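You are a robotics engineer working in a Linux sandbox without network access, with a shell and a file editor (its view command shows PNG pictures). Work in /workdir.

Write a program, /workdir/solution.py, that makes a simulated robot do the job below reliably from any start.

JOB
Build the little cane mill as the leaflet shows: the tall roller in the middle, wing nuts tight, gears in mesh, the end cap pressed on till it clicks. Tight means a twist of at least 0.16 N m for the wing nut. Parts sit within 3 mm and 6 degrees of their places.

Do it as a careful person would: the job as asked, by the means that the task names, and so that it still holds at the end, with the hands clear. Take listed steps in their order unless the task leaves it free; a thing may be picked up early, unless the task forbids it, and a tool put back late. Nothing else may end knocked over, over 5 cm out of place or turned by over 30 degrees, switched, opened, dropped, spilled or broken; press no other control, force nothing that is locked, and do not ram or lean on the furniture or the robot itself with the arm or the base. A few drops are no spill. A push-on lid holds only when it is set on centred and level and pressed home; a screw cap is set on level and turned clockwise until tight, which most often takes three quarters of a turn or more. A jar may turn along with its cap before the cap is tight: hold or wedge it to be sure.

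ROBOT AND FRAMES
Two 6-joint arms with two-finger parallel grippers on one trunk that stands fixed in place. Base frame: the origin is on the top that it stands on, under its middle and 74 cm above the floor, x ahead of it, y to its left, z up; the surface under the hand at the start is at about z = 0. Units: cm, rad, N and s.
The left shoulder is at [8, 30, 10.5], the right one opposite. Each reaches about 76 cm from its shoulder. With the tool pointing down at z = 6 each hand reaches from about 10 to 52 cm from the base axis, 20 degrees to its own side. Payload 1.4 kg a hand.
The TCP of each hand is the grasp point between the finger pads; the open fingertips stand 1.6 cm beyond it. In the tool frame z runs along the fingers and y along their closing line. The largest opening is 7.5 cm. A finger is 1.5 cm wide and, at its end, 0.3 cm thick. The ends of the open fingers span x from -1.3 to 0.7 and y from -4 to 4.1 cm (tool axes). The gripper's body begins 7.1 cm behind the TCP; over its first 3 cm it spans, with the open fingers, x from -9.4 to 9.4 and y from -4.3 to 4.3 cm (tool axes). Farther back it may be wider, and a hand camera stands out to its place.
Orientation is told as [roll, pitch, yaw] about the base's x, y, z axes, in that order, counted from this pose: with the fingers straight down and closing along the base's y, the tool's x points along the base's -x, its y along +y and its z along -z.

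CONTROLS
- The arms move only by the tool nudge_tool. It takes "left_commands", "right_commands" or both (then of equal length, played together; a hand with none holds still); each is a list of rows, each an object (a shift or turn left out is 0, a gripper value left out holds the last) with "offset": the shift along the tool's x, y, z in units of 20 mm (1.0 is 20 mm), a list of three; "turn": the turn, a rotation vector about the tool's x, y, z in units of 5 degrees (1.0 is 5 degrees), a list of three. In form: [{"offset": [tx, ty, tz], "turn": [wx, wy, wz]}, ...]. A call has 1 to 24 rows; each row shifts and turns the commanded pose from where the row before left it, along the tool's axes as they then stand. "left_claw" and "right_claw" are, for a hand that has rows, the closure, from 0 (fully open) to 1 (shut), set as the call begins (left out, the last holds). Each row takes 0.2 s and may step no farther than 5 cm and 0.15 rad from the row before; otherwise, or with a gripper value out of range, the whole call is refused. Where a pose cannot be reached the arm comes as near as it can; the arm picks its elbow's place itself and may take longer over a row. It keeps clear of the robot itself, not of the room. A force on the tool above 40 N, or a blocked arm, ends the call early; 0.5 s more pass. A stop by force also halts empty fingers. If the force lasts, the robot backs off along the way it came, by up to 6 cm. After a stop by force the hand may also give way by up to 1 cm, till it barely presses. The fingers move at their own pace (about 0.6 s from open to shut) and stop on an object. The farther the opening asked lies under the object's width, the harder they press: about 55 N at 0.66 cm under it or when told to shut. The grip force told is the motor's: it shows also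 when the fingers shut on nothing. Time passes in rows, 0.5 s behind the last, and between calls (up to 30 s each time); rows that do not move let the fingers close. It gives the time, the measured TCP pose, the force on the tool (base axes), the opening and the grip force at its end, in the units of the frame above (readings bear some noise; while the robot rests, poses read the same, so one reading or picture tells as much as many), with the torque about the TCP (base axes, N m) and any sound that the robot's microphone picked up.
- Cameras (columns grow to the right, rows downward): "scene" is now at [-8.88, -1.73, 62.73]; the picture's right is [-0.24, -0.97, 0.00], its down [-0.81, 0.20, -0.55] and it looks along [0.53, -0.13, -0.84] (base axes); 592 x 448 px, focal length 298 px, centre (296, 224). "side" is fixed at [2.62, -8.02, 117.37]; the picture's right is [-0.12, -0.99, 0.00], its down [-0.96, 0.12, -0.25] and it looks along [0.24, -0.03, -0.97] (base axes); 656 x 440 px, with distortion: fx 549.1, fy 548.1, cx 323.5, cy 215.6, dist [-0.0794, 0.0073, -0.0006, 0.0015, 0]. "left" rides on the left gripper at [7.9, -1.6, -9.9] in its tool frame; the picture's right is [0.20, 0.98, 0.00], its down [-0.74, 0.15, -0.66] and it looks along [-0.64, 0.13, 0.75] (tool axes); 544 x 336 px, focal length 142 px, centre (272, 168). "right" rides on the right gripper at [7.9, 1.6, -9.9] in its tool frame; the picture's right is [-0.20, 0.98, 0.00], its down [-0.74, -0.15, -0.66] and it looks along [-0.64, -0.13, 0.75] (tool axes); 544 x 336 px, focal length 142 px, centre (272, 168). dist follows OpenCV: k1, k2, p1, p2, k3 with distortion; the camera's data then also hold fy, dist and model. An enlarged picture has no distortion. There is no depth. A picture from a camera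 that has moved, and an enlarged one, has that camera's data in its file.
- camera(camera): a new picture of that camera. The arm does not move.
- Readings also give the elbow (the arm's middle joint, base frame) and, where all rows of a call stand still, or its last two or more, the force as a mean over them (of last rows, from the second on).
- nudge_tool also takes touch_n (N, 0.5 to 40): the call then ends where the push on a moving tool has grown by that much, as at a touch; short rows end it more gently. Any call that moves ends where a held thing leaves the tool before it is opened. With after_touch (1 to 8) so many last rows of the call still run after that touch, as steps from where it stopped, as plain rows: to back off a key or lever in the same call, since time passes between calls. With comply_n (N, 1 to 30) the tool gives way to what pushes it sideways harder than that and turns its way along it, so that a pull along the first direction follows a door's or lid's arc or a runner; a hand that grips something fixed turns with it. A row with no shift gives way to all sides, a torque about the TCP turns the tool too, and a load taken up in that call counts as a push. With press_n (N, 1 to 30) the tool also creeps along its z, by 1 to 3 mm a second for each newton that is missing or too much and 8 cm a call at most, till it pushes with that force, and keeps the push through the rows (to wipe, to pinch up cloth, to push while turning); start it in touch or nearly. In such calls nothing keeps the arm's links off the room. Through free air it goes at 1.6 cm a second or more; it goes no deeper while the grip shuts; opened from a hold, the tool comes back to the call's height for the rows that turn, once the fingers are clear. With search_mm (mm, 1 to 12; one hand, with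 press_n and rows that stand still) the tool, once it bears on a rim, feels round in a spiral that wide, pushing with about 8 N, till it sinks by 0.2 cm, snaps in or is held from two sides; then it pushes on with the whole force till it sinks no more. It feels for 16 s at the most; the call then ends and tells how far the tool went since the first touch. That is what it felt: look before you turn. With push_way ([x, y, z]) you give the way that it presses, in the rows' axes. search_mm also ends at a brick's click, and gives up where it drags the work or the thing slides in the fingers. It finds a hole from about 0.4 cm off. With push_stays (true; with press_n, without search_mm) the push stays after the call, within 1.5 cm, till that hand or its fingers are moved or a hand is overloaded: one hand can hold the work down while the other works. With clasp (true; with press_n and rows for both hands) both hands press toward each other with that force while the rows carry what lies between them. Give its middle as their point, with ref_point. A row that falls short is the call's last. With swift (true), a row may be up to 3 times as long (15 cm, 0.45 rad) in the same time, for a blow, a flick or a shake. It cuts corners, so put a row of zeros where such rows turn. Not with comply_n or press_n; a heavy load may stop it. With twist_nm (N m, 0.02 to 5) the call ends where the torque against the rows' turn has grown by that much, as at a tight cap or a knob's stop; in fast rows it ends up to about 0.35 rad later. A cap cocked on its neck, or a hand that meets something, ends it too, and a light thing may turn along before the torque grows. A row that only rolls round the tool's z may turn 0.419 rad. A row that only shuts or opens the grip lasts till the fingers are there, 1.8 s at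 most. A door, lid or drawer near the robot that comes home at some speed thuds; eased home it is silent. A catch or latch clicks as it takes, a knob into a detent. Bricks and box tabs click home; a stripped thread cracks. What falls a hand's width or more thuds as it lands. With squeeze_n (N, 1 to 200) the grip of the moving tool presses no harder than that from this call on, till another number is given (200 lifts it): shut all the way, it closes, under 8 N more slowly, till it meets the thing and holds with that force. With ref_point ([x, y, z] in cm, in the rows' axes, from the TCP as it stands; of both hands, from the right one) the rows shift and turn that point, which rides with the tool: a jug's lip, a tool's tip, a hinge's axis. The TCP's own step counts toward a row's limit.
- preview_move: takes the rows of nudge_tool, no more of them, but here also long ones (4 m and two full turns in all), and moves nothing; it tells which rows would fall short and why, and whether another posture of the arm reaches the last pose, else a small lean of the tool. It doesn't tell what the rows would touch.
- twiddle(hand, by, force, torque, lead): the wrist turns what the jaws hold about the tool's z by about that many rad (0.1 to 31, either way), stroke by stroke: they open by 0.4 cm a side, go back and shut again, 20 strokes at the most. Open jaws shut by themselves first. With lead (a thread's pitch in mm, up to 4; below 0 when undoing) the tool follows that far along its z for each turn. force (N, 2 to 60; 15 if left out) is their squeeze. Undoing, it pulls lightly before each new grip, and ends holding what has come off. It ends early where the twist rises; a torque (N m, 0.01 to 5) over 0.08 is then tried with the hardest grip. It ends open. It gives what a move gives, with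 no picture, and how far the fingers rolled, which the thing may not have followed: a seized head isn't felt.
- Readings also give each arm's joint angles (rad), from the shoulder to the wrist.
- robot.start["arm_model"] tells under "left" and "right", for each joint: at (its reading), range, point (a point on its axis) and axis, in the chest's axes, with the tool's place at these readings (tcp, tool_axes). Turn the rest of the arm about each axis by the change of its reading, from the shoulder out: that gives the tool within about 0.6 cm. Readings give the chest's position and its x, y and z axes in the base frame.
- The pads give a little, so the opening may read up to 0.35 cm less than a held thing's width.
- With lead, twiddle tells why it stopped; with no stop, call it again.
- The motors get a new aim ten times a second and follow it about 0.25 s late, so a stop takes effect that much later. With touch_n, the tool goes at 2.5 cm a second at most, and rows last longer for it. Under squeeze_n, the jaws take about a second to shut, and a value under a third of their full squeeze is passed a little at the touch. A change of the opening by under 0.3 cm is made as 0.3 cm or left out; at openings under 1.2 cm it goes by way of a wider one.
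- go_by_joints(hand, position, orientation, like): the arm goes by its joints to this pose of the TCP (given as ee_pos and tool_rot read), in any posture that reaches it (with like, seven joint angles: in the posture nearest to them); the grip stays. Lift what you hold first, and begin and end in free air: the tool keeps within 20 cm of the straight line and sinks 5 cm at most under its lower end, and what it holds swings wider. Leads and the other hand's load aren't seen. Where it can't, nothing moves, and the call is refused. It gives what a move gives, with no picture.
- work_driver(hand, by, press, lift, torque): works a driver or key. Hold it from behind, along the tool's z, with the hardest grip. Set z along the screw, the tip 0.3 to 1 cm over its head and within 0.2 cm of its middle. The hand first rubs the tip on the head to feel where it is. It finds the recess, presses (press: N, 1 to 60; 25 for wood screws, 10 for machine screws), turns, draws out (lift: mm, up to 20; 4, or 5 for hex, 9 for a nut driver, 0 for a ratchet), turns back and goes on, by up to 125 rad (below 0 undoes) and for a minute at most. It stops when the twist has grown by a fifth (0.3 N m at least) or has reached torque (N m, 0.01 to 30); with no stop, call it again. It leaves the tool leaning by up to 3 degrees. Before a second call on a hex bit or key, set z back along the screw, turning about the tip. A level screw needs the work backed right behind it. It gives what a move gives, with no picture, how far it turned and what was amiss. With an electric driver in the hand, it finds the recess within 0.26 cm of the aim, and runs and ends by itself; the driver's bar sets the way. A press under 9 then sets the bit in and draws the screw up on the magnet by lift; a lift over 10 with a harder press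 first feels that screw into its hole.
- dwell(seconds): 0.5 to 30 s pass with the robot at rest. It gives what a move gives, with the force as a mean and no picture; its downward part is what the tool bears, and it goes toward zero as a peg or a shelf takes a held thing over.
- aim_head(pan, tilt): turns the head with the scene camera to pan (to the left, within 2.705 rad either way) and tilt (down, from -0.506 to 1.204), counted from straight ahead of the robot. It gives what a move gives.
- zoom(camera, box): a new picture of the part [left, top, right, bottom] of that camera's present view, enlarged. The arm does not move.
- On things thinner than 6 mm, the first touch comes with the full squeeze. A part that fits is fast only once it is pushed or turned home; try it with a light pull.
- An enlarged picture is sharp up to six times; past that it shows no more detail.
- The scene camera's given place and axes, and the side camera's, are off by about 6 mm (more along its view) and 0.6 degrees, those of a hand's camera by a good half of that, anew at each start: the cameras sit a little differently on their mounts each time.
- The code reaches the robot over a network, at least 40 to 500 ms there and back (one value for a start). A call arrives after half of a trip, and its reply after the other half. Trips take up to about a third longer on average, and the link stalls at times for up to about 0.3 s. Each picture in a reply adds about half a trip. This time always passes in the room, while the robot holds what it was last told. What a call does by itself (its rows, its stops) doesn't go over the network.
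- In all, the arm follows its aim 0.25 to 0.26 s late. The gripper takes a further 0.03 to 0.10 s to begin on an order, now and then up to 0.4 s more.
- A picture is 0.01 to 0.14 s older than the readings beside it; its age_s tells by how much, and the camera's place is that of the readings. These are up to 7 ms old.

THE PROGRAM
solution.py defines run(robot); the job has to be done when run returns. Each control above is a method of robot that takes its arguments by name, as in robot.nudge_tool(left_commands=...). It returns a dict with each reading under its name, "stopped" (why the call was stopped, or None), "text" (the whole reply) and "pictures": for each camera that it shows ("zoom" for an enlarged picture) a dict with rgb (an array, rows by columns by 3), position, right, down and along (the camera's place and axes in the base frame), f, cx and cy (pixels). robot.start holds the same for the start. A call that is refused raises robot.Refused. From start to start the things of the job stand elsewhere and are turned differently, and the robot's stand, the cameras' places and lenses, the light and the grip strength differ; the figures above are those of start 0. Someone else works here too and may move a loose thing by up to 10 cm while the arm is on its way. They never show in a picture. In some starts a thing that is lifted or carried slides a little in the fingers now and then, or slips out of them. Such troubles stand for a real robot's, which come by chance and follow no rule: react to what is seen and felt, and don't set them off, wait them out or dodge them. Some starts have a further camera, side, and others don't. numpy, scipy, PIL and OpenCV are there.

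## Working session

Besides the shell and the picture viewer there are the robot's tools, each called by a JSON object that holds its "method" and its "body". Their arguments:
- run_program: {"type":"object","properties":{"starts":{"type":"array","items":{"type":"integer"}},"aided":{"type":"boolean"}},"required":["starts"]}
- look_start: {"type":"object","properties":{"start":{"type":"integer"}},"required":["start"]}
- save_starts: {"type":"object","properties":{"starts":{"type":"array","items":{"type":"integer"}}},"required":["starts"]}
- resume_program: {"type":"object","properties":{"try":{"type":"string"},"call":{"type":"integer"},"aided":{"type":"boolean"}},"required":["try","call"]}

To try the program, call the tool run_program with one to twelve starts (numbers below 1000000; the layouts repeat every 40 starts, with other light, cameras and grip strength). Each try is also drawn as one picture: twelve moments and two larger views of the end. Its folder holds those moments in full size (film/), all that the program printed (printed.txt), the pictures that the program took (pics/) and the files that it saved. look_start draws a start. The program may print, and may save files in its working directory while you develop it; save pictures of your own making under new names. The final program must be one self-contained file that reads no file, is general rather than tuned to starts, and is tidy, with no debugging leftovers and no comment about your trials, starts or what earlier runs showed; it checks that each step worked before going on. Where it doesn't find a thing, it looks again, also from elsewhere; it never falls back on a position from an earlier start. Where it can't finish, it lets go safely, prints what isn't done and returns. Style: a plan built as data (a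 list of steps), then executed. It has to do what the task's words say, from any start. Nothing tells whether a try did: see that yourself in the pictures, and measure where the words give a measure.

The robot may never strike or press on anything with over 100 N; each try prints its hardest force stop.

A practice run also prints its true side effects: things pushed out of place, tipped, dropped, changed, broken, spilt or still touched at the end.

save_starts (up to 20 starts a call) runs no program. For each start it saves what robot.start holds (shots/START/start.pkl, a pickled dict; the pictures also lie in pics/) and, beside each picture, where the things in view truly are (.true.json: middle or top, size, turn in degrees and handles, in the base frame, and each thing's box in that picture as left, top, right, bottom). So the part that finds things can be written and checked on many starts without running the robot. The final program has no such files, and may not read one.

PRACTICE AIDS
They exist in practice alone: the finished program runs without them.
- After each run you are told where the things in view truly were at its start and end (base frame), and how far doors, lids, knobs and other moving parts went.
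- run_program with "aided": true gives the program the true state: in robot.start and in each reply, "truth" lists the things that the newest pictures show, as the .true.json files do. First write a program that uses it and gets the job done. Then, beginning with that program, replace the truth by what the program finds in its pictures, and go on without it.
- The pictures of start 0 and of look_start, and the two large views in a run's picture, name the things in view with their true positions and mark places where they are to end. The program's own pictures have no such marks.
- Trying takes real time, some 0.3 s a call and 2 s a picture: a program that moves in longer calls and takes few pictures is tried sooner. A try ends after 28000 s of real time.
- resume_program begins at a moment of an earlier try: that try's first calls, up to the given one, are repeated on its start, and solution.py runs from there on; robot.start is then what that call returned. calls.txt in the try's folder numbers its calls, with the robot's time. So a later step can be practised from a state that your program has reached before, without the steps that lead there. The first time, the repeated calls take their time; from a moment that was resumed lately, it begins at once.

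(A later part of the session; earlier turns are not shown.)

```bash
cd /workdir && cat src/a_geo.py src/b_shape.py src/c_fit.py
```

```text
import itertools
import math
import re
from dataclasses import dataclass
from functools import lru_cache

import cv2
import numpy as np
from scipy import ndimage, optimize, spatial
from scipy.spatial.transform import Rotation

# ---------------------------------------------------------------- rigid motions (cm, rad)

X, Y, Z = np.eye(3)
DEG = math.pi / 180
TOOL_DOWN = np.diag([-1.0, 1.0, -1.0])


def unit(v):
    v = np.asarray(v, float)
    return v / max(np.linalg.norm(v), 1e-12)


def cross(a, b):
    a, b = np.asarray(a, float), np.asarray(b, float)
    return a[..., [1, 2, 0]] * b[..., [2, 0, 1]] - a[..., [2, 0, 1]] * b[..., [1, 2, 0]]


def rot(v):
    """Rotation matrix of a rotation vector."""
    return cv2.Rodrigues(np.asarray(v, float).reshape(3, 1))[0]


def rotvec(R):
    return Rotation.from_matrix(R[:3, :3]).as_rotvec()


def pose(p=(0, 0, 0), R=None):
    T = np.eye(4)
    T[:3, 3] = p
    if R is not None:
        T[:3, :3] = R
    return T


def spin(angle):
    return pose(R=rot(Z * angle))


def inv(T):
    return pose(-T[:3, :3].T @ T[:3, 3], T[:3, :3].T)


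def apply(T, pts):
    return np.asarray(pts, float) @ T[:3, :3].T + T[:3, 3]


def shifted(T, d):
    return pose(T[:3, 3] + d, T[:3, :3])


def turned(T, v, about):
    """T turned by the rotation vector v round the point `about`."""
    R = rot(v)
    return pose(about + R @ (T[:3, 3] - about), R @ T[:3, :3])


def blend(A, B, s):
    R = A[:3, :3] @ rot(s * rotvec(A[:3, :3].T @ B[:3, :3]))
    return pose(A[:3, 3] + s * (B[:3, 3] - A[:3, 3]), R)


def gap(A, B):
    """Distance and angle between two poses."""
    return np.linalg.norm(A[:3, 3] - B[:3, 3]), np.linalg.norm(rotvec(A[:3, :3].T @ B[:3, :3]))


def swing(a, b):
    """The shortest rotation vector that takes direction a to b."""
    axis = cross(a, b)
    if np.linalg.norm(axis) < 1e-9 and np.dot(a, b) < 0:
        return math.pi * unit(cross(a, X if abs(a[0]) < 0.9 else Y))
    return unit(axis) * math.atan2(np.linalg.norm(axis), np.dot(a, b))


def angle_between(a, b):
    return math.atan2(np.linalg.norm(cross(a, b)), np.dot(a, b))


def wrap(angle, period=2 * math.pi):
    return (angle + period / 2) % period - period / 2


def heading(v):
    return math.atan2(v[1], v[0])


def frame(p, z, y):
    """Pose at p with the given z axis, its y axis as near to y as can be."""
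    z = unit(z)
    x = unit(cross(y, z))
    return pose(p, np.column_stack([x, cross(z, x), z]))


# ---------------------------------------------------------------- the arms' kinematics

ARM_BASE = {"left": np.array([6.0, 30.0, 10.5]), "right": np.array([6.0, -30.0, 10.5])}
SHOULDER_OUT, UPPER_ARM, FOREARM, FOREARM_BEND = 2.0, 26.4, 25.224, 0.2402
WRIST_LINK, HAND_LENGTH, HAND_OFFSET = 7.4, 16.63, 4.4
JOINT_LOW = np.array([-2.58, -1.53, 0.035, -1.535, -1.535, -2.059])
JOINT_HIGH = np.array([2.58, 2.05, 3.05, 1.535, 1.535, 2.059])


def _turns(axis, a):
    R = np.zeros(np.shape(a) + (3, 3))
    i, j = (axis + 1) % 3, (axis + 2) % 3
    R[..., axis, axis] = 1
    R[..., i, i] = R[..., j, j] = np.cos(a)
    R[..., j, i] = np.sin(a)
    R[..., i, j] = -np.sin(a)
    return R


def chain(side, q):
    """Joint points (..., 6, 3), joint axes (..., 6, 3) and the tool pose (..., 4, 4)."""
    q = np.asarray(q, float)
    R1 = _turns(2, q[..., 0])
    out, across = R1[..., 0], R1[..., 1]
    up = np.broadcast_to(Z, out.shape)

    def along(angle):
        return out * np.sin(angle)[..., None] + up * np.cos(angle)[..., None]

    pitch = q[..., 1] + q[..., 2] + q[..., 3]
    base = np.broadcast_to(ARM_BASE[side], out.shape)
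    shoulder = base + SHOULDER_OUT * out
    elbow = shoulder + UPPER_ARM * along(q[..., 1])
    bend = elbow + FOREARM * along(q[..., 1] + q[..., 2] - FOREARM_BEND)
    wrist = bend + WRIST_LINK * along(pitch)
    R4 = R1 @ _turns(1, pitch)
    R = R4 @ _turns(0, q[..., 4]) @ _turns(2, q[..., 5])
    T = np.zeros(q.shape[:-1] + (4, 4))
    T[..., :3, :3], T[..., 3, 3] = R, 1
    T[..., :3, 3] = wrist + HAND_LENGTH * R[..., 2] + HAND_OFFSET * R[..., 0]
    points = np.stack([base, shoulder, elbow, bend, wrist, wrist], -2)
    axes = np.stack([up, across, across, across, R4[..., 0], R[..., 2]], -2)
    return points, axes, T


def joints_for(side, T):
    """Joint angles (..., 6) for tool poses (..., 4, 4), and how far inside their limits they lie."""
    x, z = T[..., :3, 0], T[..., :3, 2]
    w = T[..., :3, 3] - HAND_LENGTH * z - HAND_OFFSET * x - ARM_BASE[side]
    q1 = np.arctan2(w[..., 1], w[..., 0])
    c, s = np.cos(q1), np.sin(q1)
    pitch = np.arctan2(z[..., 0] * c + z[..., 1] * s, z[..., 2]) % (2 * math.pi)
    pitch = np.where(pitch > 5.5, pitch - 2 * math.pi, pitch)
    q5 = np.arcsin(np.clip(z[..., 0] * s - z[..., 1] * c, -1, 1))
    r = np.hypot(w[..., 0], w[..., 1]) - SHOULDER_OUT - WRIST_LINK * np.sin(pitch)
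    h = w[..., 2] - WRIST_LINK * np.cos(pitch)
    fold = (r * r + h * h - UPPER_ARM ** 2 - FOREARM ** 2) / (2 * UPPER_ARM * FOREARM)
    knee = np.arccos(np.clip(fold, -1, 1))
    q2 = np.arctan2(r, h) - np.arctan2(FOREARM * np.sin(knee), UPPER_ARM + FOREARM * np.cos(knee))
    q3 = knee + FOREARM_BEND
    R5 = _turns(2, q1) @ _turns(1, pitch) @ _turns(0, q5)
    q6 = np.arctan2((R5[..., 1] * x).sum(-1), (R5[..., 0] * x).sum(-1))
    q = np.stack([q1, q2, q3, pitch - q2 - q3, q5, q6], -1)
    room = np.minimum(q - JOINT_LOW, JOINT_HIGH - q).min(-1)
    return q, np.minimum(room, np.where(fold < 1, knee - 0.25, -fold))


def read_pose(reply, side):
    R = Rotation.from_euler("xyz", reply[side + "_tool_rot"]).as_matrix() @ TOOL_DOWN
    return pose(reply[side + "_ee_pos"], R)


# ---------------------------------------------------------------- shapes: solids and their edges

GREY, COLOURED, OUTLINE = 0, 1, 2
CHANNEL_WEIGHTS = np.array([[1.0, 1.0, 1.0], [0.45, 1.6, 1.6], [0.1, 1.8, 0.6]], np.float32)


def polygon(r, n, first=0.0):
    a = first + np.arange(n) * 2 * math.pi / n
    return np.column_stack([r * np.cos(a), r * np.sin(a)])


class Shape:
    """A union of cylinders and convex blocks, with the edges that a picture shows of it."""

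    def __init__(self, step=0.12, paint=GREY):
        self.step, self.paint = step, paint
        self.samples, self.sides, self.rods, self.blocks, self.hulls = [], [], [], [], []

    def _add(self, pts, dirs, paint=None, mouth=(0, 0, 0, 0)):
        tail = np.tile([*mouth, self.paint if paint is None else paint], (len(pts), 1))
        self.samples.append(np.hstack([pts, np.broadcast_to(dirs, pts.shape), tail]))

    def line(self, a, b, paint=None):
        a, b = np.asarray(a, float), np.asarray(b, float)
        n = max(1, round(np.linalg.norm(b - a) / self.step))
        self._add(a + np.outer((np.arange(n) + 0.5) / n, b - a), unit(b - a), paint)

    def loop(self, pts, paint=None):
        for a, b in zip(pts, np.roll(pts, -1, 0)):
            self.line(a, b, paint)

    def circle(self, r, z, at=(0, 0), mouth=None, step=None):
        """A round edge; with mouth = (radius, z) it lies in a recess and shows only through that."""
        n = max(16, round(2 * math.pi * r / (step or self.step)))
        a = (np.arange(n) + 0.5) * 2 * math.pi / n
        c, s = np.cos(a), np.sin(a)
        pts = np.column_stack([at[0] + r * c, at[1] + r * s, np.full(n, z)])
        self._add(pts, np.column_stack([-s, c, 0 * a]), None, (*at, mouth[1], mouth[0]) if mouth else (0, 0, 0, 0))

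    def rod(self, a, b, r, solid=True, sides=True, paint=None):
        a, b = np.asarray(a, float), np.asarray(b, float)
        u, length = unit(b - a), np.linalg.norm(b - a)
        if solid:
            self.rods.append([*a, *u, length, r])
            ring = polygon(r, 16) @ rot(swing(Z, u))[:, :2].T
            self.hulls.append(np.vstack([a + ring, b + ring]))
        if sides:
            n = max(1, round(length / self.step))
            for s in (np.arange(n) + 0.5) / n:
                self.sides.append([*(a + s * (b - a)), *u, r, self.paint if paint is None else paint])

    def drum(self, r, z0, z1, at=(0, 0), rims=(True, True), sides=True, step=None):
        self.rod((*at, z0), (*at, z1), r, sides=sides)
        for z, drawn in zip((z0, z1), rims):
            if drawn:
                self.circle(r, z, at, step=step)

    def block(self, bottom, top, edges=True):
        """A convex solid between two faces whose corners match."""
        bottom, top = np.asarray(bottom, float), np.asarray(top, float)
        corners = np.vstack([bottom, top])
        planes = np.unique(np.round(spatial.ConvexHull(corners).equations, 4), axis=0)
        self.blocks.append(planes)
        self.hulls.append(corners)
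        if edges:
            self.loop(bottom)
            self.loop(top)
            for a, b in zip(bottom, top):
                self.line(a, b)

    def prism(self, outline, z0, z1, edges=True):
        self.block([(*p, z0) for p in outline], [(*p, z1) for p in outline], edges)

    def box(self, x0, x1, y0, y1, z0, z1, edges=True):
        self.prism([(x0, y0), (x1, y0), (x1, y1), (x0, y1)], z0, z1, edges)

    def finish(self):
        self.samples = np.vstack(self.samples) if self.samples else np.zeros((0, 11))
        self.sides, self.rods = np.reshape(self.sides, (-1, 8)), np.reshape(self.rods, (-1, 8))
        most = max([len(b) for b in self.blocks], default=1)
        self.blocks = np.reshape([np.resize(b, (most, 4)) for b in self.blocks], (-1, most, 4))
        ends = np.vstack(self.hulls + [self.samples[:, :3]])
        self.centre, self.half = (ends.min(0) + ends.max(0)) / 2, (ends.max(0) - ends.min(0)) / 2
        self.radius = np.linalg.norm(self.half)
        return self

    def crossed(self, start, way, grow=-0.03, ahead=1.0):
        """Which of the rays start + t * way, 0 < t < ahead, pass through the solid."""
        hit = np.zeros(len(start), bool)
        if len(self.rods):
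            a, u, length, r = self.rods[:, :3], self.rods[:, 3:6], self.rods[:, 6], self.rods[:, 7] + grow
            oz, dz = start @ u.T - (a * u).sum(1), way @ u.T
            dz = np.where(abs(dz) < 1e-9, 1e-9, dz)
            A = np.maximum((way * way).sum(1)[:, None] - dz * dz, 1e-9)
            B = (start * way).sum(1)[:, None] - way @ a.T - oz * dz
            C = (start * start).sum(1)[:, None] - 2 * start @ a.T + (a * a).sum(1) - oz * oz - r * r
            root = np.sqrt(np.maximum(B * B - A * C, 0))
            t0, t1 = (-grow - oz) / dz, (length + grow - oz) / dz
            enter = np.maximum(np.maximum((-B - root) / A, np.minimum(t0, t1)), 0)
            leave = np.minimum(np.minimum((-B + root) / A, np.maximum(t0, t1)), ahead)
            hit |= (enter < leave).any(1)
        if len(self.blocks):
            normals = self.blocks[..., :3].reshape(-1, 3)
            size = (len(start),) + self.blocks.shape[:2]
            out = (start @ normals.T).reshape(size) + self.blocks[..., 3] - grow
            rate = (way @ normals.T).reshape(size)
            rate = np.where(abs(rate) < 1e-9, 1e-9, rate)
            t = -out / rate
            enter = np.where(rate < 0, t, 0).max(2)
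            leave = np.where(rate > 0, t, ahead).min(2)
            hit |= (np.maximum(enter, 0) < np.minimum(leave, ahead)).any(1)
        return hit

    def distance(self, pts):
        """How far points lie from the solid (for blocks, at least how far); negative inside."""
        best = np.full(len(pts), np.inf)
        if len(self.rods):
            a, u, length, r = self.rods[:, :3], self.rods[:, 3:6], self.rods[:, 6], self.rods[:, 7]
            z = pts @ u.T - (a * u).sum(1)
            square = (pts * pts).sum(1)[:, None] - 2 * pts @ a.T + (a * a).sum(1) - z * z
            side, end = np.sqrt(np.maximum(square, 0)) - r, np.maximum(-z, z - length)
            d = np.hypot(np.maximum(side, 0), np.maximum(end, 0)) + np.minimum(np.maximum(side, end), 0)
            best = d.min(1)
        if len(self.blocks):
            out = (pts @ self.blocks[..., :3].reshape(-1, 3).T).reshape((len(pts),) + self.blocks.shape[:2])
            best = np.minimum(best, (out + self.blocks[..., 3]).max(2).min(1))
        return best

    def edges_from(self, eye, thin=1):
        """Points, directions and paints of the edges that an eye (in the shape's frame) sees."""
        S, rods = self.samples[::thin], self.sides[::thin]
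        pts, dirs, paints = S[:, :3], S[:, 3:6], S[:, 10]
        start, seen = pts.copy(), np.ones(len(S), bool)
        deep = S[:, 9] > 0
        if deep.any():
            way = eye - pts[deep]
            t = (S[deep, 8] - pts[deep, 2]) / np.where(abs(way[:, 2]) < 1e-6, 1e-6, way[:, 2])
            start[deep] += t[:, None] * way
            seen[deep] = (t > 0) & (np.linalg.norm(start[deep, :2] - S[deep, 6:8], axis=1) < S[deep, 9])
        if len(rods):
            u, r = rods[:, 3:6], rods[:, 6:7]
            e = eye - rods[:, :3]
            e -= (e * u).sum(1)[:, None] * u
            far = np.maximum(np.linalg.norm(e, axis=1)[:, None], 1e-6)
            k = np.minimum(r / far, 1)
            near, aside = rods[:, :3] + r * k * e / far, r * np.sqrt(1 - k * k) * cross(u, e / far)
            limbs = np.vstack([near + aside, near - aside])
            pts, start = np.vstack([pts, limbs]), np.vstack([start, limbs])
            dirs, paints = np.vstack([dirs, u, u]), np.hstack([paints, rods[:, 7], rods[:, 7]])
            seen = np.hstack([seen, k[:, 0] < 1, k[:, 0] < 1])
        seen &= ~self.crossed(start, eye - start)
        rim = seen & (paints == OUTLINE)
        seen[rim] = ~self.crossed(pts[rim], pts[rim] - eye)
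        return pts[seen], dirs[seen], paints[seen].astype(int)


# ---------------------------------------------------------------- fitting shapes to pictures


class View:
    """A picture with the pose C of its camera, and what may hide things in it: (shape, pose) pairs."""

    def __init__(self, picture, C, camera="", covers=(), grey=None):
        self.rgb = np.ascontiguousarray(picture["rgb"][..., :3])
        self.f, self.centre = picture["f"], np.array([picture["cx"], picture["cy"]]) - 0.5
        self.C, self.camera, self.covers = C, camera, list(covers)
        self.size = np.array(self.rgb.shape[1::-1])
        self.grey, self._levels = grey, {}

    def level(self, blur):
        """Brightness and two colour differences, smoothed."""
        if blur not in self._levels:
            mix = np.array([[0.33, 0.4, 0.27], [0.6, -0.6, 0.0], [0.25, 0.35, -0.6]], np.float32)
            self._levels[blur] = cv2.GaussianBlur(self.rgb.astype(np.float32) @ mix.T, (0, 0), blur)
        return self._levels[blur]

    def pixels(self, seen):
        """Pixels of points given in the camera's frame."""
        return self.f * seen[..., :2] / np.maximum(seen[..., 2:], 0.5) + self.centre

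    def project(self, pts):
        return self.pixels(apply(inv(self.C), pts))

    def scale(self, point):
        """Pixels to the cm at a point."""
        return self.f / max(apply(inv(self.C), point)[2], 1.0)

    def rays(self, uv):
        flat = (np.asarray(uv, float) - self.centre) / self.f
        return np.concatenate([flat, np.ones(flat.shape[:-1] + (1,))], -1) @ self.C[:3, :3].T

    def on_plane(self, uv, z):
        way = self.rays(uv)
        return self.C[:3, 3] + way * ((z - self.C[2, 3]) / way[..., 2])[..., None]

    def inside(self, uv, margin=3):
        return ((uv > margin) & (uv < self.size - 1 - margin)).all(-1)


def camera_pose(picture):
    R = np.column_stack([picture["right"], picture["down"], picture["along"]])
    left, _, right = np.linalg.svd(R)
    return pose(picture["position"], left @ right)


def covered(pts, eye, covers, grow=0.05):
    """Which world points the (shape, pose) pairs hide from the eye."""
    hidden = np.zeros(len(pts), bool)
    if not len(pts):
        return hidden
    way = eye - pts
    square = (way * way).sum(1)
    for shape, T in covers:
        off = apply(T, shape.centre) - pts
        t = np.clip((off * way).sum(1) / square, 0, 1)
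        near = ~hidden & (np.linalg.norm(off - t[:, None] * way, axis=1) < shape.radius + 0.3)
        if near.any():
            lift = pts[near] + way[near] * (0.25 / np.sqrt(square[near]))[:, None]
            hidden[near] = shape.crossed(apply(inv(T), lift), way[near] @ T[:3, :3], grow)
    return hidden


class Unknown:
    """A pose to be found: a first guess, and how far it may shift (cm) and turn (degrees)."""

    def __init__(self, T, shift, turn, axes=None, about=None):
        self.guess, self.T, self.x = T, T, np.zeros(6)
        axes = np.eye(3) if axes is None else axes
        self.about = T[:3, 3] if about is None else np.asarray(about, float)
        self.spread = np.zeros((6, 6))
        self.spread[:3, :3] = axes * shift
        self.spread[3:, 3:] = axes * np.multiply(turn, DEG)

    def at(self, x):
        d = self.spread @ x
        return shifted(turned(self.guess, d[3:], self.about), d[:3])


class Sighting:
    """A shape in a view. Its pose and the camera's are chains of fixed and unknown poses."""

    def __init__(self, view, shape, links, camera=None, covers=(), most=450, weight=1.0, pitch=2.5):
        self.view, self.shape, self.links = view, shape, links
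        self.camera = camera or [view.C]
        self.covers, self.most, self.weight, self.pitch, self.length = list(covers), most, weight, pitch, 0.0

    @staticmethod
    def _product(links):
        T = np.eye(4)
        for link in links:
            T = T @ (link.T if isinstance(link, Unknown) else link)
        return T

    def relative(self):
        return inv(self._product(self.camera)) @ self._product(self.links)

    def trace(self, hide=True):
        """The visible edge points in the camera's frame, their pixels, normals and paints."""
        view, C, T = self.view, self._product(self.camera), self._product(self.links)
        M = inv(C) @ T
        eye = inv(M)[:3, 3]
        spacing = self.shape.step * view.f / max(np.linalg.norm(eye - self.shape.centre), 5)
        thin = max(1, int(self.pitch / spacing))
        pts, dirs, paints = self.shape.edges_from(eye, thin)
        seen, dirs = apply(M, pts), dirs @ M[:3, :3].T
        uv = view.pixels(seen)
        along = dirs[:, :2] - seen[:, :2] * dirs[:, 2:] / np.maximum(seen[:, 2:], 0.5)
        length = np.linalg.norm(along, axis=1)
        keep = np.flatnonzero((seen[:, 2] > 2) & view.inside(uv) & (length > 0.2))
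        if hide:
            keep = keep[~covered(apply(T, pts[keep]), C[:3, 3], self.covers)]
            keep = keep[~covered(apply(view.C, seen[keep]), view.C[:3, 3], view.covers, 0.15)]
        self.length = length[keep].clip(0, 1).sum() * thin * self.shape.step
        if len(keep) > self.most:
            keep = keep[np.linspace(0, len(keep) - 1, self.most).astype(int)]
        along = along[keep] / length[keep, None]
        return seen[keep], uv[keep], np.column_stack([-along[:, 1], along[:, 0]]), paints[keep]


PROFILE = 14


def edge_profiles(view, uv, normals, paints, pitch):
    """How strong an edge of the right direction is at each step along the normals, from 0 to 1."""
    image = view.level(0.7 if pitch < 1.3 else 1.2 if pitch < 2.6 else 2.4)
    steps = np.arange(-PROFILE - 1, PROFILE + 2) * pitch
    along = np.column_stack([normals[:, 1], -normals[:, 0]]) * max(1.6, pitch)
    at = uv[:, None, None] + along[:, None, None] * np.array([-1, 0, 1])[:, None, None]
    at = (at + normals[:, None, None] * steps[:, None]).reshape(len(uv), -1, 2).astype(np.float32)
    strip = cv2.remap(image, at, None, cv2.INTER_LINEAR, borderMode=cv2.BORDER_REPLICATE)
    strip = strip.reshape(len(uv), 3, -1, 3)
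    light = strip[:, 1, 1:-1, 0]
    strip = strip * CHANNEL_WEIGHTS[paints][:, None, None]
    across = np.linalg.norm((strip[:, :, 2:] - strip[:, :, :-2]).mean(1), axis=-1) / (2 * min(pitch, 1.5))
    askew = np.linalg.norm(strip[:, 2, 1:-1] - strip[:, 0, 1:-1], axis=-1) / (2 * max(1.6, pitch))
    clutter = ndimage.uniform_filter1d(askew, 7, axis=1)
    clean = np.maximum(across - 0.7 * askew, 0)
    return across, clean / (clean + 1.5 + 0.02 * light + 1.5 * clutter)


def edge_peaks(across, strength):
    """Sub-step places of the edges along each profile, and their strengths (0 where there is none)."""
    low, mid, high = across[:, :-2], across[:, 1:-1], across[:, 2:]
    peak = (mid >= low) & (mid > high)
    bend = np.where(peak, low - 2 * mid + high, -1) - 1e-6
    places = np.arange(-PROFILE + 1, PROFILE) + np.where(peak, 0.5 * (low - high) / bend, 0)
    nearby = ndimage.maximum_filter1d(mid, 9, axis=1) + 1e-6
    return places, np.where(peak, strength[:, 1:-1] ** 2 * np.sqrt(mid / nearby), 0)


class Fit:
    """Moves the unknown poses till the shapes' edges lie on those of the pictures."""

    def __init__(self, sightings, unknowns):
        self.sightings, self.unknowns = sightings, unknowns
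        self.x = np.concatenate([unknown.x for unknown in unknowns])
        self.cov = np.eye(len(self.x))
        self.rng = np.random.default_rng(0)
        self.support, self.counts = [0.0] * len(sightings), [0] * len(sightings)

    def _set(self, x):
        for i, unknown in enumerate(self.unknowns):
            unknown.x = x[6 * i:6 * i + 6]
            unknown.T = unknown.at(unknown.x)

    def _twists(self):
        """For each sighting, how its shape moves in the camera's frame with each parameter."""
        now = [inv(s.relative()) for s in self.sightings]
        twists = np.zeros((len(now), 6, len(self.x)))
        for k in range(len(self.x)):
            self._set(self.x + 1e-4 * (np.arange(len(self.x)) == k))
            for i, s in enumerate(self.sightings):
                D = s.relative() @ now[i]
                twists[i, :, k] = D[0, 3], D[1, 3], D[2, 3], D[2, 1], D[0, 2], D[1, 0]
        self._set(self.x)
        return twists * 1e4

    def _measure(self, spread):
        """Edge profiles of all sightings, wide enough for that covariance, and their Jacobians."""
        rows = []
        for i, (s, twist) in enumerate(zip(self.sightings, self._twists())):
            seen, uv, normals, paints = s.trace()
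            self.counts[i] = len(uv)
            if not len(uv):
                continue
            push = np.column_stack([normals, -(normals * seen[:, :2]).sum(1) / seen[:, 2]]) * s.view.f / seen[:, 2:]
            J = np.hstack([push, cross(seen, push)]) @ twist
            reach = 2.5 * np.sqrt(((J @ spread) * J).sum(1).mean())
            pitch = float(np.clip(reach / PROFILE, 0.8, 8))
            places, power = edge_peaks(*edge_profiles(s.view, uv, normals, paints, pitch))
            rows.append((J / pitch, places, power, np.full(len(uv), s.weight), np.full(len(uv), i)))
        return [np.concatenate(column) for column in zip(*rows)] if rows else None

    def _search(self, J, places, power, weight, spread):
        """The best step among random ones, drawn ever closer round the best so far."""
        few = slice(None, None, max(1, len(J) // 500))
        field = np.pad(ndimage.gaussian_filter1d(power[few], 0.9, axis=1) * 2.25, ((0, 0), (1, 1)))
        field = (np.minimum(field, 0.6) * weight[few, None]).astype(np.float32)
        Jf, base = J[few].astype(np.float32), np.arange(len(field))[:, None] * field.shape[1]
        root = np.linalg.cholesky(spread + 1e-9 * np.eye(len(spread)))

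        def merit(steps):
            index = np.clip(Jf @ steps.T.astype(np.float32) + PROFILE + 0.5, 0, field.shape[1] - 1).astype(np.int32)
            return field.ravel()[base + index].sum(0) - 0.002 * len(field) * ((self.x + steps) ** 2).sum(1)

        pool = np.vstack([0 * self.x, self.rng.standard_normal((1500, len(self.x))) @ root.T])
        for scale, kept in ((0.5, 40), (0.3, 20), (0.2, 12), (0.1, 6)):
            best = pool[np.argsort(-merit(pool))[:kept]]
            noise = self.rng.standard_normal((kept * (700 // kept), len(self.x))) @ root.T
            pool = np.vstack([best, np.repeat(best, 700 // kept, 0) + scale * noise])
        return pool[np.argmax(merit(pool))]

    def _settle(self, J, places, power, weight, step, widths):
        for width in widths:
            pull = power * np.exp(-0.5 * ((places - (J @ step)[:, None]) / width) ** 2)
            target = places[np.arange(len(J)), pull.argmax(1)]
            w = weight * pull.max(1) / (pull.max(1) + 0.15) / (2.5 * width) ** 2
            H = J.T @ (J * w[:, None]) + np.eye(len(step))
            step = np.linalg.solve(H, J.T @ (w * target) - self.x)
        self.cov = np.linalg.inv(H)
        return step

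    def run(self, scales=(1.0, 0.35, 0.0)):
        """One round for each scale of the search (in units of the first guess's spread; 0: none)."""
        for scale in scales:
            spread = scale ** 2 * np.eye(len(self.x))
            measured = self._measure(spread)
            if measured is None:
                break
            J, places, power, weight, owner = measured
            step = self._search(J, places, power, weight, spread) if scale else 0 * self.x
            step = self._settle(J, places, power, weight, step, (1.6, 1.2, 1.2, 0.9, 0.9, 0.9))
            self.x = self.x + step
            self._set(self.x)
            hits = (np.sqrt(power) * np.exp(-0.5 * ((places - (J @ step)[:, None]) / 1.2) ** 2)).max(1)
            self.support = [hits[owner == i].mean() if n else 0.0 for i, n in enumerate(self.counts)]
        return self

    def score_of(self, sightings):
        """The share of their edges that the pictures bear out."""
        counts = [count * (s in sightings) for s, count in zip(self.sightings, self.counts)]
        return float(np.dot(self.support, counts) / max(sum(counts), 1))

    @property
    def score(self):
        return self.score_of(self.sightings)

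    def doubt(self, unknown):
        """The covariance of an unknown's shift and turn."""
        i = 6 * self.unknowns.index(unknown)
        return unknown.spread @ self.cov[i:i + 6, i:i + 6] @ unknown.spread.T
```

```bash
cd /workdir && cat src/d_kit.py src/e_arm.py
```

```text
# ---------------------------------------------------------------- the kit
# The world frame has its origin under the middle of the mill's foot, on the board; x points away
# from the spout. A part's frame has its origin at the bottom of its axis and z up, as it is built in.

TABLE = -1.2
BOARD = (-12.45, 20.55, -44.0, 44.0)
SHAFTS, STUDS, HOLDERS = (-5.0, 0.0, 5.0), (-10.8, 10.8), ((14.0, 20.0), (14.0, 29.0), (14.0, 38.0))
STUD_TOP, HUB_FLATS, HEX_PLAY = 12.9, 2.1, 8 * DEG


def at_height(outline, z):
    return [(*p, z) for p in outline]


def foot_shape():
    s = Shape(0.2, COLOURED)
    s.box(-5.8, 5.8, -12.8, 12.8, 0, 1.0, False)
    s.box(-8.5, -5.6, -1.6, 1.6, 0, 1.7, False)
    corners = np.array([(-5.8, -2), (-5.8, -12.8), (5.8, -12.8), (5.8, 12.8), (-5.8, 12.8), (-5.8, 2)])
    for a, b in zip(corners, corners[1:]):
        low, high = np.minimum(a, b) - 0.2, np.maximum(a, b) + 0.2
        s.box(low[0], high[0], low[1], high[1], 0, 2.0, False)
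        s.rod((*a, 2.0), (*b, 2.0), 0.2, paint=OUTLINE)
    for y in SHAFTS:
        s.drum(1.7, 1.0, 2.5, (0, y), (False, True), False, 0.12)
        s.circle(0.92, 2.35, (0, y), (1.07, 2.5), 0.12)
    for y in STUDS:
        s.drum(1.3, 1.0, 2.5, (0, y), (False, True), False, 0.12)
        s.drum(0.39, 2.5, STUD_TOP - 0.05, (0, y), (False, False))
        s.circle(0.3, STUD_TOP, (0, y))
    return s.finish()


def board_shape():
    s, (x0, x1, y0, y1) = Shape(0.5, COLOURED), BOARD
    for inset, z in ((0.22, 0.08), (0.0, -0.28)):
        s.loop(at_height([(x0 + inset, y0 + inset), (x1 - inset, y0 + inset), (x1 - inset, y1 - inset),
                          (x0 + inset, y1 - inset)], z))
    s.step = 0.2
    for at in HOLDERS:
        s.drum(2.2, 0, 2.1, at, (False, True))
        s.circle(0.61, 2.1, at)
    for y in (-8.0, 8.0):
        s.box(12.2, 17.8, y - 0.5, y + 0.5, 0, 0.8, False)
    return s.finish()


def slab_shape(rim=None):
    """The board's body, or only a rim of that width round it."""
    s, (x0, x1, y0, y1) = Shape(), BOARD
    for box in [(x0, x0 + rim, y0, y1), (x1 - rim, x1, y0, y1), (x0, x1, y0, y0 + rim), (x0, x1, y1 - rim, y1)] \
            if rim else [BOARD]:
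        s.box(*box, TABLE, -0.1, False)
    return s.finish()


def leaflet_shape():
    s, section = Shape(0.6), [(0, 0), (14.9, 25.7), (19, 0)]
    s.block([(x, -21, z) for x, z in section], [(x, 21, z) for x, z in section], False)
    s.loop([(0, -21, 0.1), (0, 21, 0.1), (14.9, 21, 25.7), (14.9, -21, 25.7)])
    return s.finish()


def heap_shape(radius):
    s = Shape()
    s.drum(radius, 0, 6.0)
    s.drum(0.65 * radius, 6.0, 11.0)
    return s.finish()


def bush_shape():
    s = Shape(0.08, COLOURED)
    s.drum(0.78, 0, 0.2, rims=(True, False), sides=False)
    s.drum(0.89, 0.11, 1.5)
    s.drum(1.39, 1.5, 2.3)
    s.circle(0.63, 0)
    s.circle(0.77, 2.3)
    s.circle(0.63, 2.13, mouth=(0.77, 2.3))
    return s.finish()


def roller_shape(top, tip=None, flutes=0):
    s = Shape(0.12)
    for at in polygon(2.34, flutes) if flutes else ():
        s.line((*at, 2.0), (*at, 8.5))
    s.drum(0.46, 0, 0.2, rims=(True, False), sides=False)
    s.drum(0.59, 0.13, 2.0)
    s.drum(2.34, 2.0, 8.5)
    s.drum(0.59, 8.5, 9.5)
    s.drum(0.54, 9.5, top - 0.15, rims=(False, False))
    s.drum(0.39, top - 0.2, top, rims=(False, True), sides=False)
    if tip:
        s.drum(0.29, top, tip)
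    return s.finish()


def shaft_shape(top):
    """The six-sided upper end of a roller."""
    s = Shape(0.06)
    s.prism(polygon(0.577, 6), 9.5, top - 0.17, False)
    for corner in polygon(0.577, 6):
        s.line((*corner, 9.6), (*corner, top - 0.17))
    s.loop(at_height(polygon(0.577, 6), top - 0.17))
    s.loop(at_height(polygon(0.41, 6), top))
    return s.finish()


def spacer_shape():
    s = Shape(0.1)
    s.drum(0.9, 0, 7.5)
    for z, depth in ((0, 0.15), (7.5, -0.15)):
        s.circle(0.44, z + depth, mouth=(0.6, z), step=0.05)
    return s.finish()


def bridge_shape():
    s = Shape(0.2, COLOURED)
    s.box(-2.3, 2.3, -12.5, 12.5, 0, 1.0)
    for y in SHAFTS + STUDS:
        s.circle(0.61 if y in SHAFTS else 0.4, 1.0, (0, y), step=0.1)
    return s.finish()


def nut_shape():
    s = Shape(0.06, COLOURED)
    s.drum(0.9, 0, 1.1)
    s.circle(0.42, 1.1)
    s.circle(0.42, 0)
    wing = [(0.7, 0.15), (1.35, 0.4), (2.08, 1.2), (2.07, 1.92), (1.59, 2.1), (0.67, 1.06)]
    for k in (1, -1):
        s.block([(k * x, -0.17, z) for x, z in wing], [(k * x, 0.17, z) for x, z in wing])
    return s.finish()


def gear_shape():
    s = Shape(0.1)
    s.drum(2.1, 0, 1.2, rims=(False, False), sides=False)
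    s.drum(1.19, 1.2, 2.37, rims=(False, True))
    tooth = [(2.05, -0.275), (2.5, -0.235), (2.85, -0.085), (2.85, 0.085), (2.5, 0.235), (2.05, 0.275)]
    for k in range(12):
        low, high = (apply(spin(k * 30 * DEG), at_height(tooth, z)) for z in (0, 1.2))
        s.block(low, high, False)
        for i in range(5):
            s.line(low[i], low[i + 1])
            s.line(high[i], high[i + 1])
        s.line(low[2], high[2])
        s.line(low[3], high[3])
        s.line(high[5], apply(spin(30 * DEG), high[0]))
    s.step = 0.04
    s.loop(at_height(polygon(0.612, 6), 2.4))
    s.loop(at_height(polygon(0.612, 6), 0))
    return s.finish()


def crank_shape():
    s = Shape(0.15, COLOURED)
    s.box(0.9, 13.9, -0.75, 0.75, 0.4, 1.2)
    s.drum(1.1, 1.2, 6.5, (13.3, 0))
    s.drum(0.78, 6.5, 7.0, (13.3, 0), (False, True), False)
    s.step = 0.07
    s.drum(1.2, 0, 1.6)
    s.loop(at_height(polygon(0.612, 6, 30 * DEG), 1.6))
    return s.finish()


def cap_shape():
    s = Shape(0.07, COLOURED)
    s.drum(1.1, 0, 1.21)
    s.drum(0.79, 1.2, 1.5, rims=(False, True), sides=False)
    s.circle(0.43, 0)
    return s.finish()


def plain_shape(*drums):
    s = Shape(0.3)
    for r, z0, z1 in drums:
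        s.drum(r, z0, z1)
    return s.finish()


@dataclass
class Hold:
    """Where a part may be gripped: a point, the width there and the closing lines' headings (degrees)."""
    point: tuple
    width: float
    headings: tuple = (0,)
    cost: float = 0.0


@dataclass(eq=False)
class Kind:
    """A kind of part. It looks the same after 1/turns of a turn round its axis (24: it is round).
    It may be found at these tilts, and be laid down at the first tilt of a pair to rest at the second."""
    name: str
    count: int
    colour: str
    shape: Shape
    turns: int
    holds: list
    tilts: tuple
    lays: tuple = ((0, 0),)
    solid: Shape = None
    pattern: Shape = None
    weight: float = 0.0
    centre: tuple = (0, 0, 0.5)

    def __post_init__(self):
        self.solid, self.pattern = self.solid or self.shape, self.pattern or self.shape
        self.middle = self.shape.centre
        skin = np.vstack([self.solid.samples[:, :3]] + [self._skin(rod) for rod in self.solid.rods])
        self.skin = skin[np.unique(np.round(skin / 0.35), axis=0, return_index=True)[1]]

    @staticmethod
    def _skin(rod):
        rings = np.linspace(0, rod[6], max(2, round(rod[6] / 0.7)))
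        return np.array([(*(rod[:2] + p), rod[2] + z) for z in rings for p in polygon(rod[7], round(6 + 6 * rod[7]))])


def along_axis(width, heights, cost=0.0):
    return [Hold((0, 0, z), width, cost=cost) for z in heights]


def roller_kind(name, count, top, tip, shaft_holds):
    holds = [Hold((0, 0, z), 4.65, cost=0.15 * abs(z - 5.4)) for z in (4.2, 5.4, 6.6, 7.7)]
    return Kind(name, count, "steel", roller_shape(top, tip), 24, holds + along_axis(1.1, shaft_holds, 0.3),
                (0, 90, 101, 80), ((90, 90),), pattern=roller_shape(top, tip, 12), weight=4.7, centre=(0, 0, 5.4))


BUSH = Kind("bush", 3, "bronze", bush_shape(), 24, along_axis(2.8, [1.9]) + along_axis(1.8, [0.6], 0.3), (0, 180, 72, 90, 35),
            ((0, 0), (15, 0), (72, 72), (88, 72), (102, 72), (180, 180)))
SIDE_ROLLER = roller_kind("side roller", 2, 11.8, None, [10.6])
KING_ROLLER = roller_kind("king roller", 1, 14.2, 15.1, [10.8, 12.4])
SPACER = Kind("spacer", 2, "grey", spacer_shape(), 24, along_axis(1.8, [3.8, 5.0, 6.2]), (0, 90), ((0, 0), (90, 90)))
BRIDGE = Kind("bridge", 1, "red", bridge_shape(), 2,
              [Hold((0, y, 0.5), 4.6, cost=0.15 * abs(y)) for y in (-4, -2.5, -1, 1, 2.5, 4)], (0,), weight=3.0)
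NUT = Kind("wing nut", 2, "bronze", nut_shape(), 2,
           [Hold((0, 0, 0.7), 1.8, (90,)), Hold((0, 0, 1.55), 4.15, (0,), 0.6), Hold((1.6, 0, 1.5), 0.35, (90, 270), 0.5)], (0, 25, 48, 90, 125, 180),
           ((0, 0), (15, 0), (90, 90)))
GEAR = Kind("gear", 3, "black", gear_shape(), 6, [Hold((0, 0, 2.0), 2.35, (30,))], (0, 16, 180, 145),
            solid=plain_shape((2.85, 0, 1.2), (1.2, 1.2, 2.4)))
CRANK = Kind("crank", 1, "red", crank_shape(), 1,
             [Hold((x, 0, 0.8), 1.5, (90, 270), 0.25 * (x - 2.2)) for x in (2.2, 3.0, 4.2, 6.0)], (0,))
CAP = Kind("end cap", 1, "yellow", cap_shape(), 24, along_axis(2.2, [0.5, 0.9]), (0, 180, 90, 45),
           ((0, 0), (20, 0), (90, 90), (78, 90), (102, 90), (180, 180)))
KINDS = [BRIDGE, CRANK, GEAR, BUSH, NUT, CAP, KING_ROLLER, SIDE_ROLLER, SPACER]

FOOT_SHAPE, BOARD_SHAPE, LEAFLET_SHAPE = foot_shape(), board_shape(), leaflet_shape()
SLAB_SHAPE, RIM_SHAPE = slab_shape(), slab_shape(0.45)
SHAFT_SHAPES = {SIDE_ROLLER.name: shaft_shape(11.8), KING_ROLLER.name: shaft_shape(14.2)}


def ground(pts):
    """The height of the board or the table under points."""
    x0, x1, y0, y1 = BOARD
    x, y = pts[..., 0], pts[..., 1]
    return np.where((x > x0) & (x < x1) & (y > y0) & (y < y1), 0.0, TABLE)


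def ground_distance(pts):
    x0, x1, y0, y1 = BOARD
    x, y, z = pts[..., 0], pts[..., 1], pts[..., 2]
    beyond = np.maximum(np.maximum(x0 - x, x - x1), np.maximum(y0 - y, y - y1))
    to_board = np.where(beyond > 0, np.hypot(beyond, np.maximum(z, 0)), z)
    return np.minimum(to_board, z - TABLE)


def resting(kind, R, xy):
    """The pose of a part with that orientation and its middle over xy, let down on the board or table."""
    T = pose(np.array([xy[0], xy[1], 0.0]) - R @ kind.middle, R)
    skin = apply(T, kind.skin)
    return shifted(T, Z * (ground(skin) - skin[:, 2]).max())


def body_clearance(side, q):
    """For readings (n, 6), how far the hand is from where the robot stops it short of its own arm and foot plate."""
    points, _, T = chain(side, q)
    balls = np.array([(0.6, 2.3, -0.2, 1.5), (-2.8, 1.9, -2.5, 2.6), (-7.8, 2.9, -6.9, 3.2), (0, 3, -5.5, 2.6), (-2.2, 1, -7.6, 4.8)])
    balls = np.vstack([balls, balls * (1, -1, 1, 1), (*CAMERA_BOX[side][:2], -11.8, 2.9)])
    pts = balls[:, :3] @ T[:, :3, :3].transpose(0, 2, 1) + T[:, None, :3, 3]
    to_plate = np.linalg.norm(np.maximum(abs(pts - ARM_BASE[side] + 6 * Z) - (1.05, 7.7, 0), 0), axis=-1) - 2.2
    off, along = pts - points[:, 1:2], points[:, 2:3] - points[:, 1:2]
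    share = np.clip((off * along).sum(-1) / UPPER_ARM ** 2, 0, 1)
    return (np.minimum(to_plate, np.linalg.norm(off - share[..., None] * along, axis=-1) - 3.8) - balls[:, 3]).min(1)


# ---------------------------------------------------------------- the hands' and arms' bodies

OPEN = 7.5
FINGERTIP = np.array([0.0, 0.0, 1.6])
CAMERA_BOX = {"left": (8.25, -1.7, -10.3), "right": (8.25, 1.7, -10.3)}


def finger_thickness(z):
    return float(np.interp(z, [-4.5, -2.0, 0.0, 1.6], [2.4, 1.4, 0.7, 0.3]))


def finger_shape(sign):
    """A finger in the tool's frame, with its pad at y = 0."""
    s = Shape(0.3)
    for outline in ([(0.65, 1.6), (-0.7, 1.6), (-4.5, -2.4), (-4.5, -6.3), (0.9, -6.3)],
                    [(-4.5, -2.4), (-9.5, -4.5), (-9.5, -6.3), (-4.5, -6.3)]):
        s.block([(x, 0, z) for x, z in outline], [(x, sign * finger_thickness(z), z) for x, z in outline], False)
    return s.finish()


def palm_shape():
    s = Shape(0.3)
    s.box(-9.6, 1.0, -4.4, 4.4, -8.3, -5.3, False)
    s.drum(3.1, -19.0, -8.3, (-HAND_OFFSET, 0))
    return s.finish()


FINGER_SHAPES, PALM_SHAPE = {sign: finger_shape(sign) for sign in (1, -1)}, palm_shape()


def hand_covers(T, opening):
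    fingers = [(shape, T @ pose(Y * sign * opening / 2)) for sign, shape in FINGER_SHAPES.items()]
    return fingers + [(PALM_SHAPE, T)]


@lru_cache(maxsize=None)
def hand_balls(side, opening):
    """Balls (x, y, z, radius) that fill a hand, in the tool's frame."""
    balls = []
    for z in (1.42, 1.0, 0.55, 0.05, -0.5, -1.15, -1.9, -2.75, -3.7, -4.7):
        r = finger_thickness(z) / 2
        back = np.interp(z, [-4.5, -2.4, 1.6], [-9.5, -4.5, -0.7]) + 1.1 * r
        for x in np.linspace(back, 0.7 - 0.8 * r, min(6, round((0.7 - back) / 0.45))):
            balls += [(x, sign * (opening / 2 + r), z, r) for sign in (1, -1)]
    balls += [(x, y, -7.0, 2.0) for x in np.linspace(-8.2, -0.4, 5) for y in (-3.1, -1.0, 1.0, 3.1)]
    balls += [(-HAND_OFFSET, 0, z, 3.5) for z in (-10, -13, -16)] + [(-8, 0, -9.5, 2.0)]
    balls += [(*p, 1.2) for p in np.linspace((-0.5, 0, -11.5), CAMERA_BOX[side], 7)[:-1]]
    return np.array(balls + [(*CAMERA_BOX[side], 2.2)])


def link_ends(points, axes):
    """The thick parts of an arm as (from, to, radius)."""
    base, shoulder, elbow, bend, wrist = (points[..., i, :] for i in range(5))
    motor = wrist - 7.0 * axes[..., 4, :]
    return [(base - 8 * Z, shoulder, 4.5), (shoulder, elbow, 4.2), (elbow, bend, 4.2), (bend, motor, 3.8),
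            (wrist, motor, 3.3)]


# ---------------------------------------------------------------- an arm: its errors and its moves

ERROR_SIZES = np.r_[[0.7] * 3, [0.8 * DEG] * 3, [2.0 * DEG] * 6, [0.25] * 3, [0.35 * DEG] * 3, [0.5 * DEG] * 3]
STIFFNESS = np.array([300.0, 350.0, 220.0, 17.0, 10.0, 10.0])


class Trouble(Exception):
    """A step went otherwise than planned."""


class Link:
    """The robot, with its latest readings and the number of clicks that it has heard."""

    def __init__(self, robot):
        self.robot, self.last, self.clicks = robot, robot.start, 0

    def call(self, name, **arguments):
        try:
            reply = getattr(self.robot, name)(**arguments)
        except self.robot.Refused as refusal:
            raise Trouble(f"{name} was refused: {refusal}") from refusal
        if "left_ee_pos" in reply:
            self.last = reply
        self.clicks += bool(re.search(r"heard:.*(snap|click)", reply["text"]))
        return reply


def rows_through(poses):
    steps = [inv(A) @ B for A, B in zip(poses, poses[1:])]
    return [{"offset": (D[:3, 3] / 2).tolist(), "turn": (rotvec(D) / (5 * DEG)).tolist()} for D in steps]


class Arm:
    """One arm. Its methods take true poses in the world; the readings differ from those by
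    errors of its stand, joints and camera mount, which it learns from pictures of the mill."""

    def __init__(self, link, side):
        self.link, self.side = link, side
        self.stand, self.bias = np.eye(4), np.eye(4)
        self.drawn_mount = inv(self.read()) @ camera_pose(link.robot.start["pictures"][side])
        self.errors, self.sights = np.zeros(len(ERROR_SIZES)), []
        self.held, self.in_hand, self.held_width, self.sent = None, None, 0.0, self.read()

    # ---- where it is

    def read(self):
        return read_pose(self.link.last, self.side)

    @property
    def q(self):
        return joints_for(self.side, self.read())[0]

    @property
    def opening(self):
        return float(self.link.last[self.side + "_grip_width"])

    @property
    def base(self):
        e = self.errors
        return self.bias @ self.stand @ shifted(turned(np.eye(4), e[3:6], ARM_BASE[self.side]), e[:3])

    @property
    def mount(self):
        return self.drawn_mount @ pose(self.errors[12:15], rot(self.errors[15:18]))

    def _slack(self, q):
        """By how much the true joint angles exceed the readings: offsets, and sag under the arm's weight."""
        lean = np.sin(np.cumsum(q[..., 1:4], -1) - [0, FOREARM_BEND, FOREARM_BEND])
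        load = np.cumsum((lean * [1.0, 0.6, 0.2])[..., ::-1], -1)[..., ::-1]
        slack = np.broadcast_to(self.errors[6:12], q.shape).copy()
        slack[..., 1:4] += load * self.errors[18:21]
        return slack

    def chain(self, q):
        points, axes, T = chain(self.side, q + self._slack(q))
        base = self.base
        return apply(base, points), axes @ base[:3, :3].T, base @ T

    def tool_at(self, q):
        return self.chain(np.asarray(q, float))[2]

    @property
    def tool(self):
        return self.tool_at(self.q)

    def joints(self, T):
        """The readings at which the tool has these poses, and how far inside the limits they lie."""
        true, room = joints_for(self.side, inv(self.base) @ T)
        q = true - self._slack(true - self._slack(true))
        room = np.minimum(room, np.minimum(q - JOINT_LOW, JOINT_HIGH - q).min(-1))
        return q, np.minimum(room, q[..., 2] - FOREARM_BEND - 0.25)

    def covers(self, whole=True):
        """The arm, or only what its own camera may see of it, as things that hide others in a picture."""
        points, axes, T = self.chain(self.q)
        links = Shape()
        for a, b, r in link_ends(points, axes)[:None if whole else 2]:
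            along = 0.8 * r * unit(b - a)
            links.rod(a - along, b + along, r + 0.8)
        if whole:
            box = apply(T, CAMERA_BOX[self.side])
            links.rod(apply(T, (-1, 0, -11.5)), box, 1.0)
            links.rod(box - 1.6 * T[:3, 2], box + 1.6 * T[:3, 2], 1.8)
        return [(links.finish(), np.eye(4))] + hand_covers(T, self.opening)

    def seen_at(self, T):
        """Take in where the tool truly is; this holds for the poses near by."""
        self.bias = T @ inv(self.tool) @ self.bias

    def learn(self, q, C, about, cov):
        """Take in that the camera was seen at C at these readings; cov is that of a twist round `about`."""
        floor = np.diag([0.06] * 3 + [0.12 * DEG] * 3) ** 2
        self.sights.append((q, C, about, np.linalg.inv(np.linalg.cholesky(cov + floor))))
        qs, seen, abouts, whiten = (np.array(column) for column in zip(*self.sights))
        unseen = np.linalg.inv(seen)

        def misfit(x):
            self.errors = x * ERROR_SIZES
            D = self.tool_at(qs) @ self.mount @ unseen
            shift = np.einsum("nij,nj->ni", D[:, :3, :3], abouts) + D[:, :3, 3] - abouts
            twist = np.hstack([shift, Rotation.from_matrix(D[:, :3, :3]).as_rotvec()])
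            return np.r_[np.einsum("nij,nj->ni", whiten, twist).ravel(), x]

        best = optimize.least_squares(misfit, self.errors / ERROR_SIZES, loss="soft_l1", f_scale=2.0, max_nfev=12)
        misfit(best.x)

    # ---- moving

    def aim(self, q, force=0.0):
        """The poses to command for these readings. The joints give way under the held part's weight,
        and under the force with which it is to press down."""
        points, axes, T = chain(self.side, q)
        if not self.held:
            return T
        centre = T[..., :3, :] @ np.r_[apply(self.in_hand, self.held.kind.centre), 1.0]
        torques = (cross((centre[..., None, :] - points) / 100, Z * (force - self.held.kind.weight)) * axes).sum(-1)
        return chain(self.side, q - torques / STIFFNESS)[2]

    def send(self, rows, opening=None, **options):
        """Play rows; returns the last reply. Ends at the first call that is stopped."""
        if opening is not None:
            options[self.side + "_claw"] = float(np.clip(1 - opening / OPEN, 0, 1))
        for first in range(0, len(rows), 24):
            reply = self.link.call("nudge_tool", **{self.side + "_commands": rows[first:first + 24]}, **options)
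            if reply["stopped"]:
                break
        return reply

    def play(self, poses, opening=None, **options):
        """Command these poses, going on from the last one commanded."""
        rows, self.sent = rows_through([self.sent, *poses]), poses[-1]
        reply = self.send(rows, opening, **options)
        if reply["stopped"]:
            self.sent = self.aim(self.q)
        return reply

    def follow(self, path, opening=None, pace=1.0):
        """Go along a path of joint readings, slower near its ends and corners."""
        self.sent, poses = self.aim(path[0]), []
        for a, b in zip(path, path[1:]):
            T = chain(self.side, np.linspace(a, b, 41))[2]
            turn = Rotation.from_matrix(T[:-1, :3, :3].transpose(0, 2, 1) @ T[1:, :3, :3]).magnitude()
            effort = np.maximum(np.linalg.norm(np.diff(T[:, :3, 3], axis=0), axis=1) / 4.2, turn / 0.14)
            done = np.r_[0, np.cumsum(effort / pace + 1e-9)]
            count = math.ceil(done[-1] + 1.0)
            speed = np.minimum(np.minimum(np.arange(count) + 1, np.arange(count, 0, -1)) / 2, 1)
            shares = np.interp(np.cumsum(speed) / speed.sum() * done[-1], done, np.linspace(0, 1, 41))
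            poses += list(self.aim(a + np.outer(shares, b - a)))
        reply = self.play(poses, opening)
        if reply["stopped"] or gap(self.read(), chain(self.side, path[-1])[2])[0] > 2.5:
            raise Trouble(f"the {self.side} arm fell short of its way ({reply['stopped']})")

    def reach(self, *targets, force=0.0, step=1.5, **options):
        """Command straight lines through true poses. What the hand touches holds it back like a spring."""
        poses, A, pushed = [], self.tool, self.sent
        for B in targets:
            far, turn = np.maximum(gap(A, B), gap(pushed, self.aim(self.joints(B)[0], force)))
            shares = np.linspace(0, 1, max(1, math.ceil(max(far / step, turn / 0.11))) + 1)[1:]
            line = self.aim(self.joints(np.array([blend(A, B, s) for s in shares]))[0], force)
            lag = pushed @ inv(self.aim(self.joints(A)[0], force))
            poses += [blend(lag @ T, T, s) for T, s in zip(line, shares)]
            A, pushed = B, poses[-1]
        return self.play(poses, **options)

    def glide(self, *targets, **options):
        """Go through true poses in free air, making up for what the hand is off by now."""
        self.sent = self.aim(self.q)
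        return self.reach(*targets, **options)

    def settle(self, T, within=0.06, tries=3):
        """Correct the pose till the readings agree with T."""
        for _ in range(tries):
            far, turn = gap(self.tool, T)
            if far < within and turn < 5 * within * DEG + 0.2 * DEG:
                return
            self.glide(T)

    def sweep(self, poses, opening, **options):
        """Set the fingers, and once they are there go through true poses, one to a row."""
        self.sent = self.aim(self.q)
        return self.play([self.sent] * 3 + list(self.aim(self.joints(np.array(poses))[0])), opening, **options)

    def set_opening(self, opening, **options):
        return self.send([{}], opening, **options)
```

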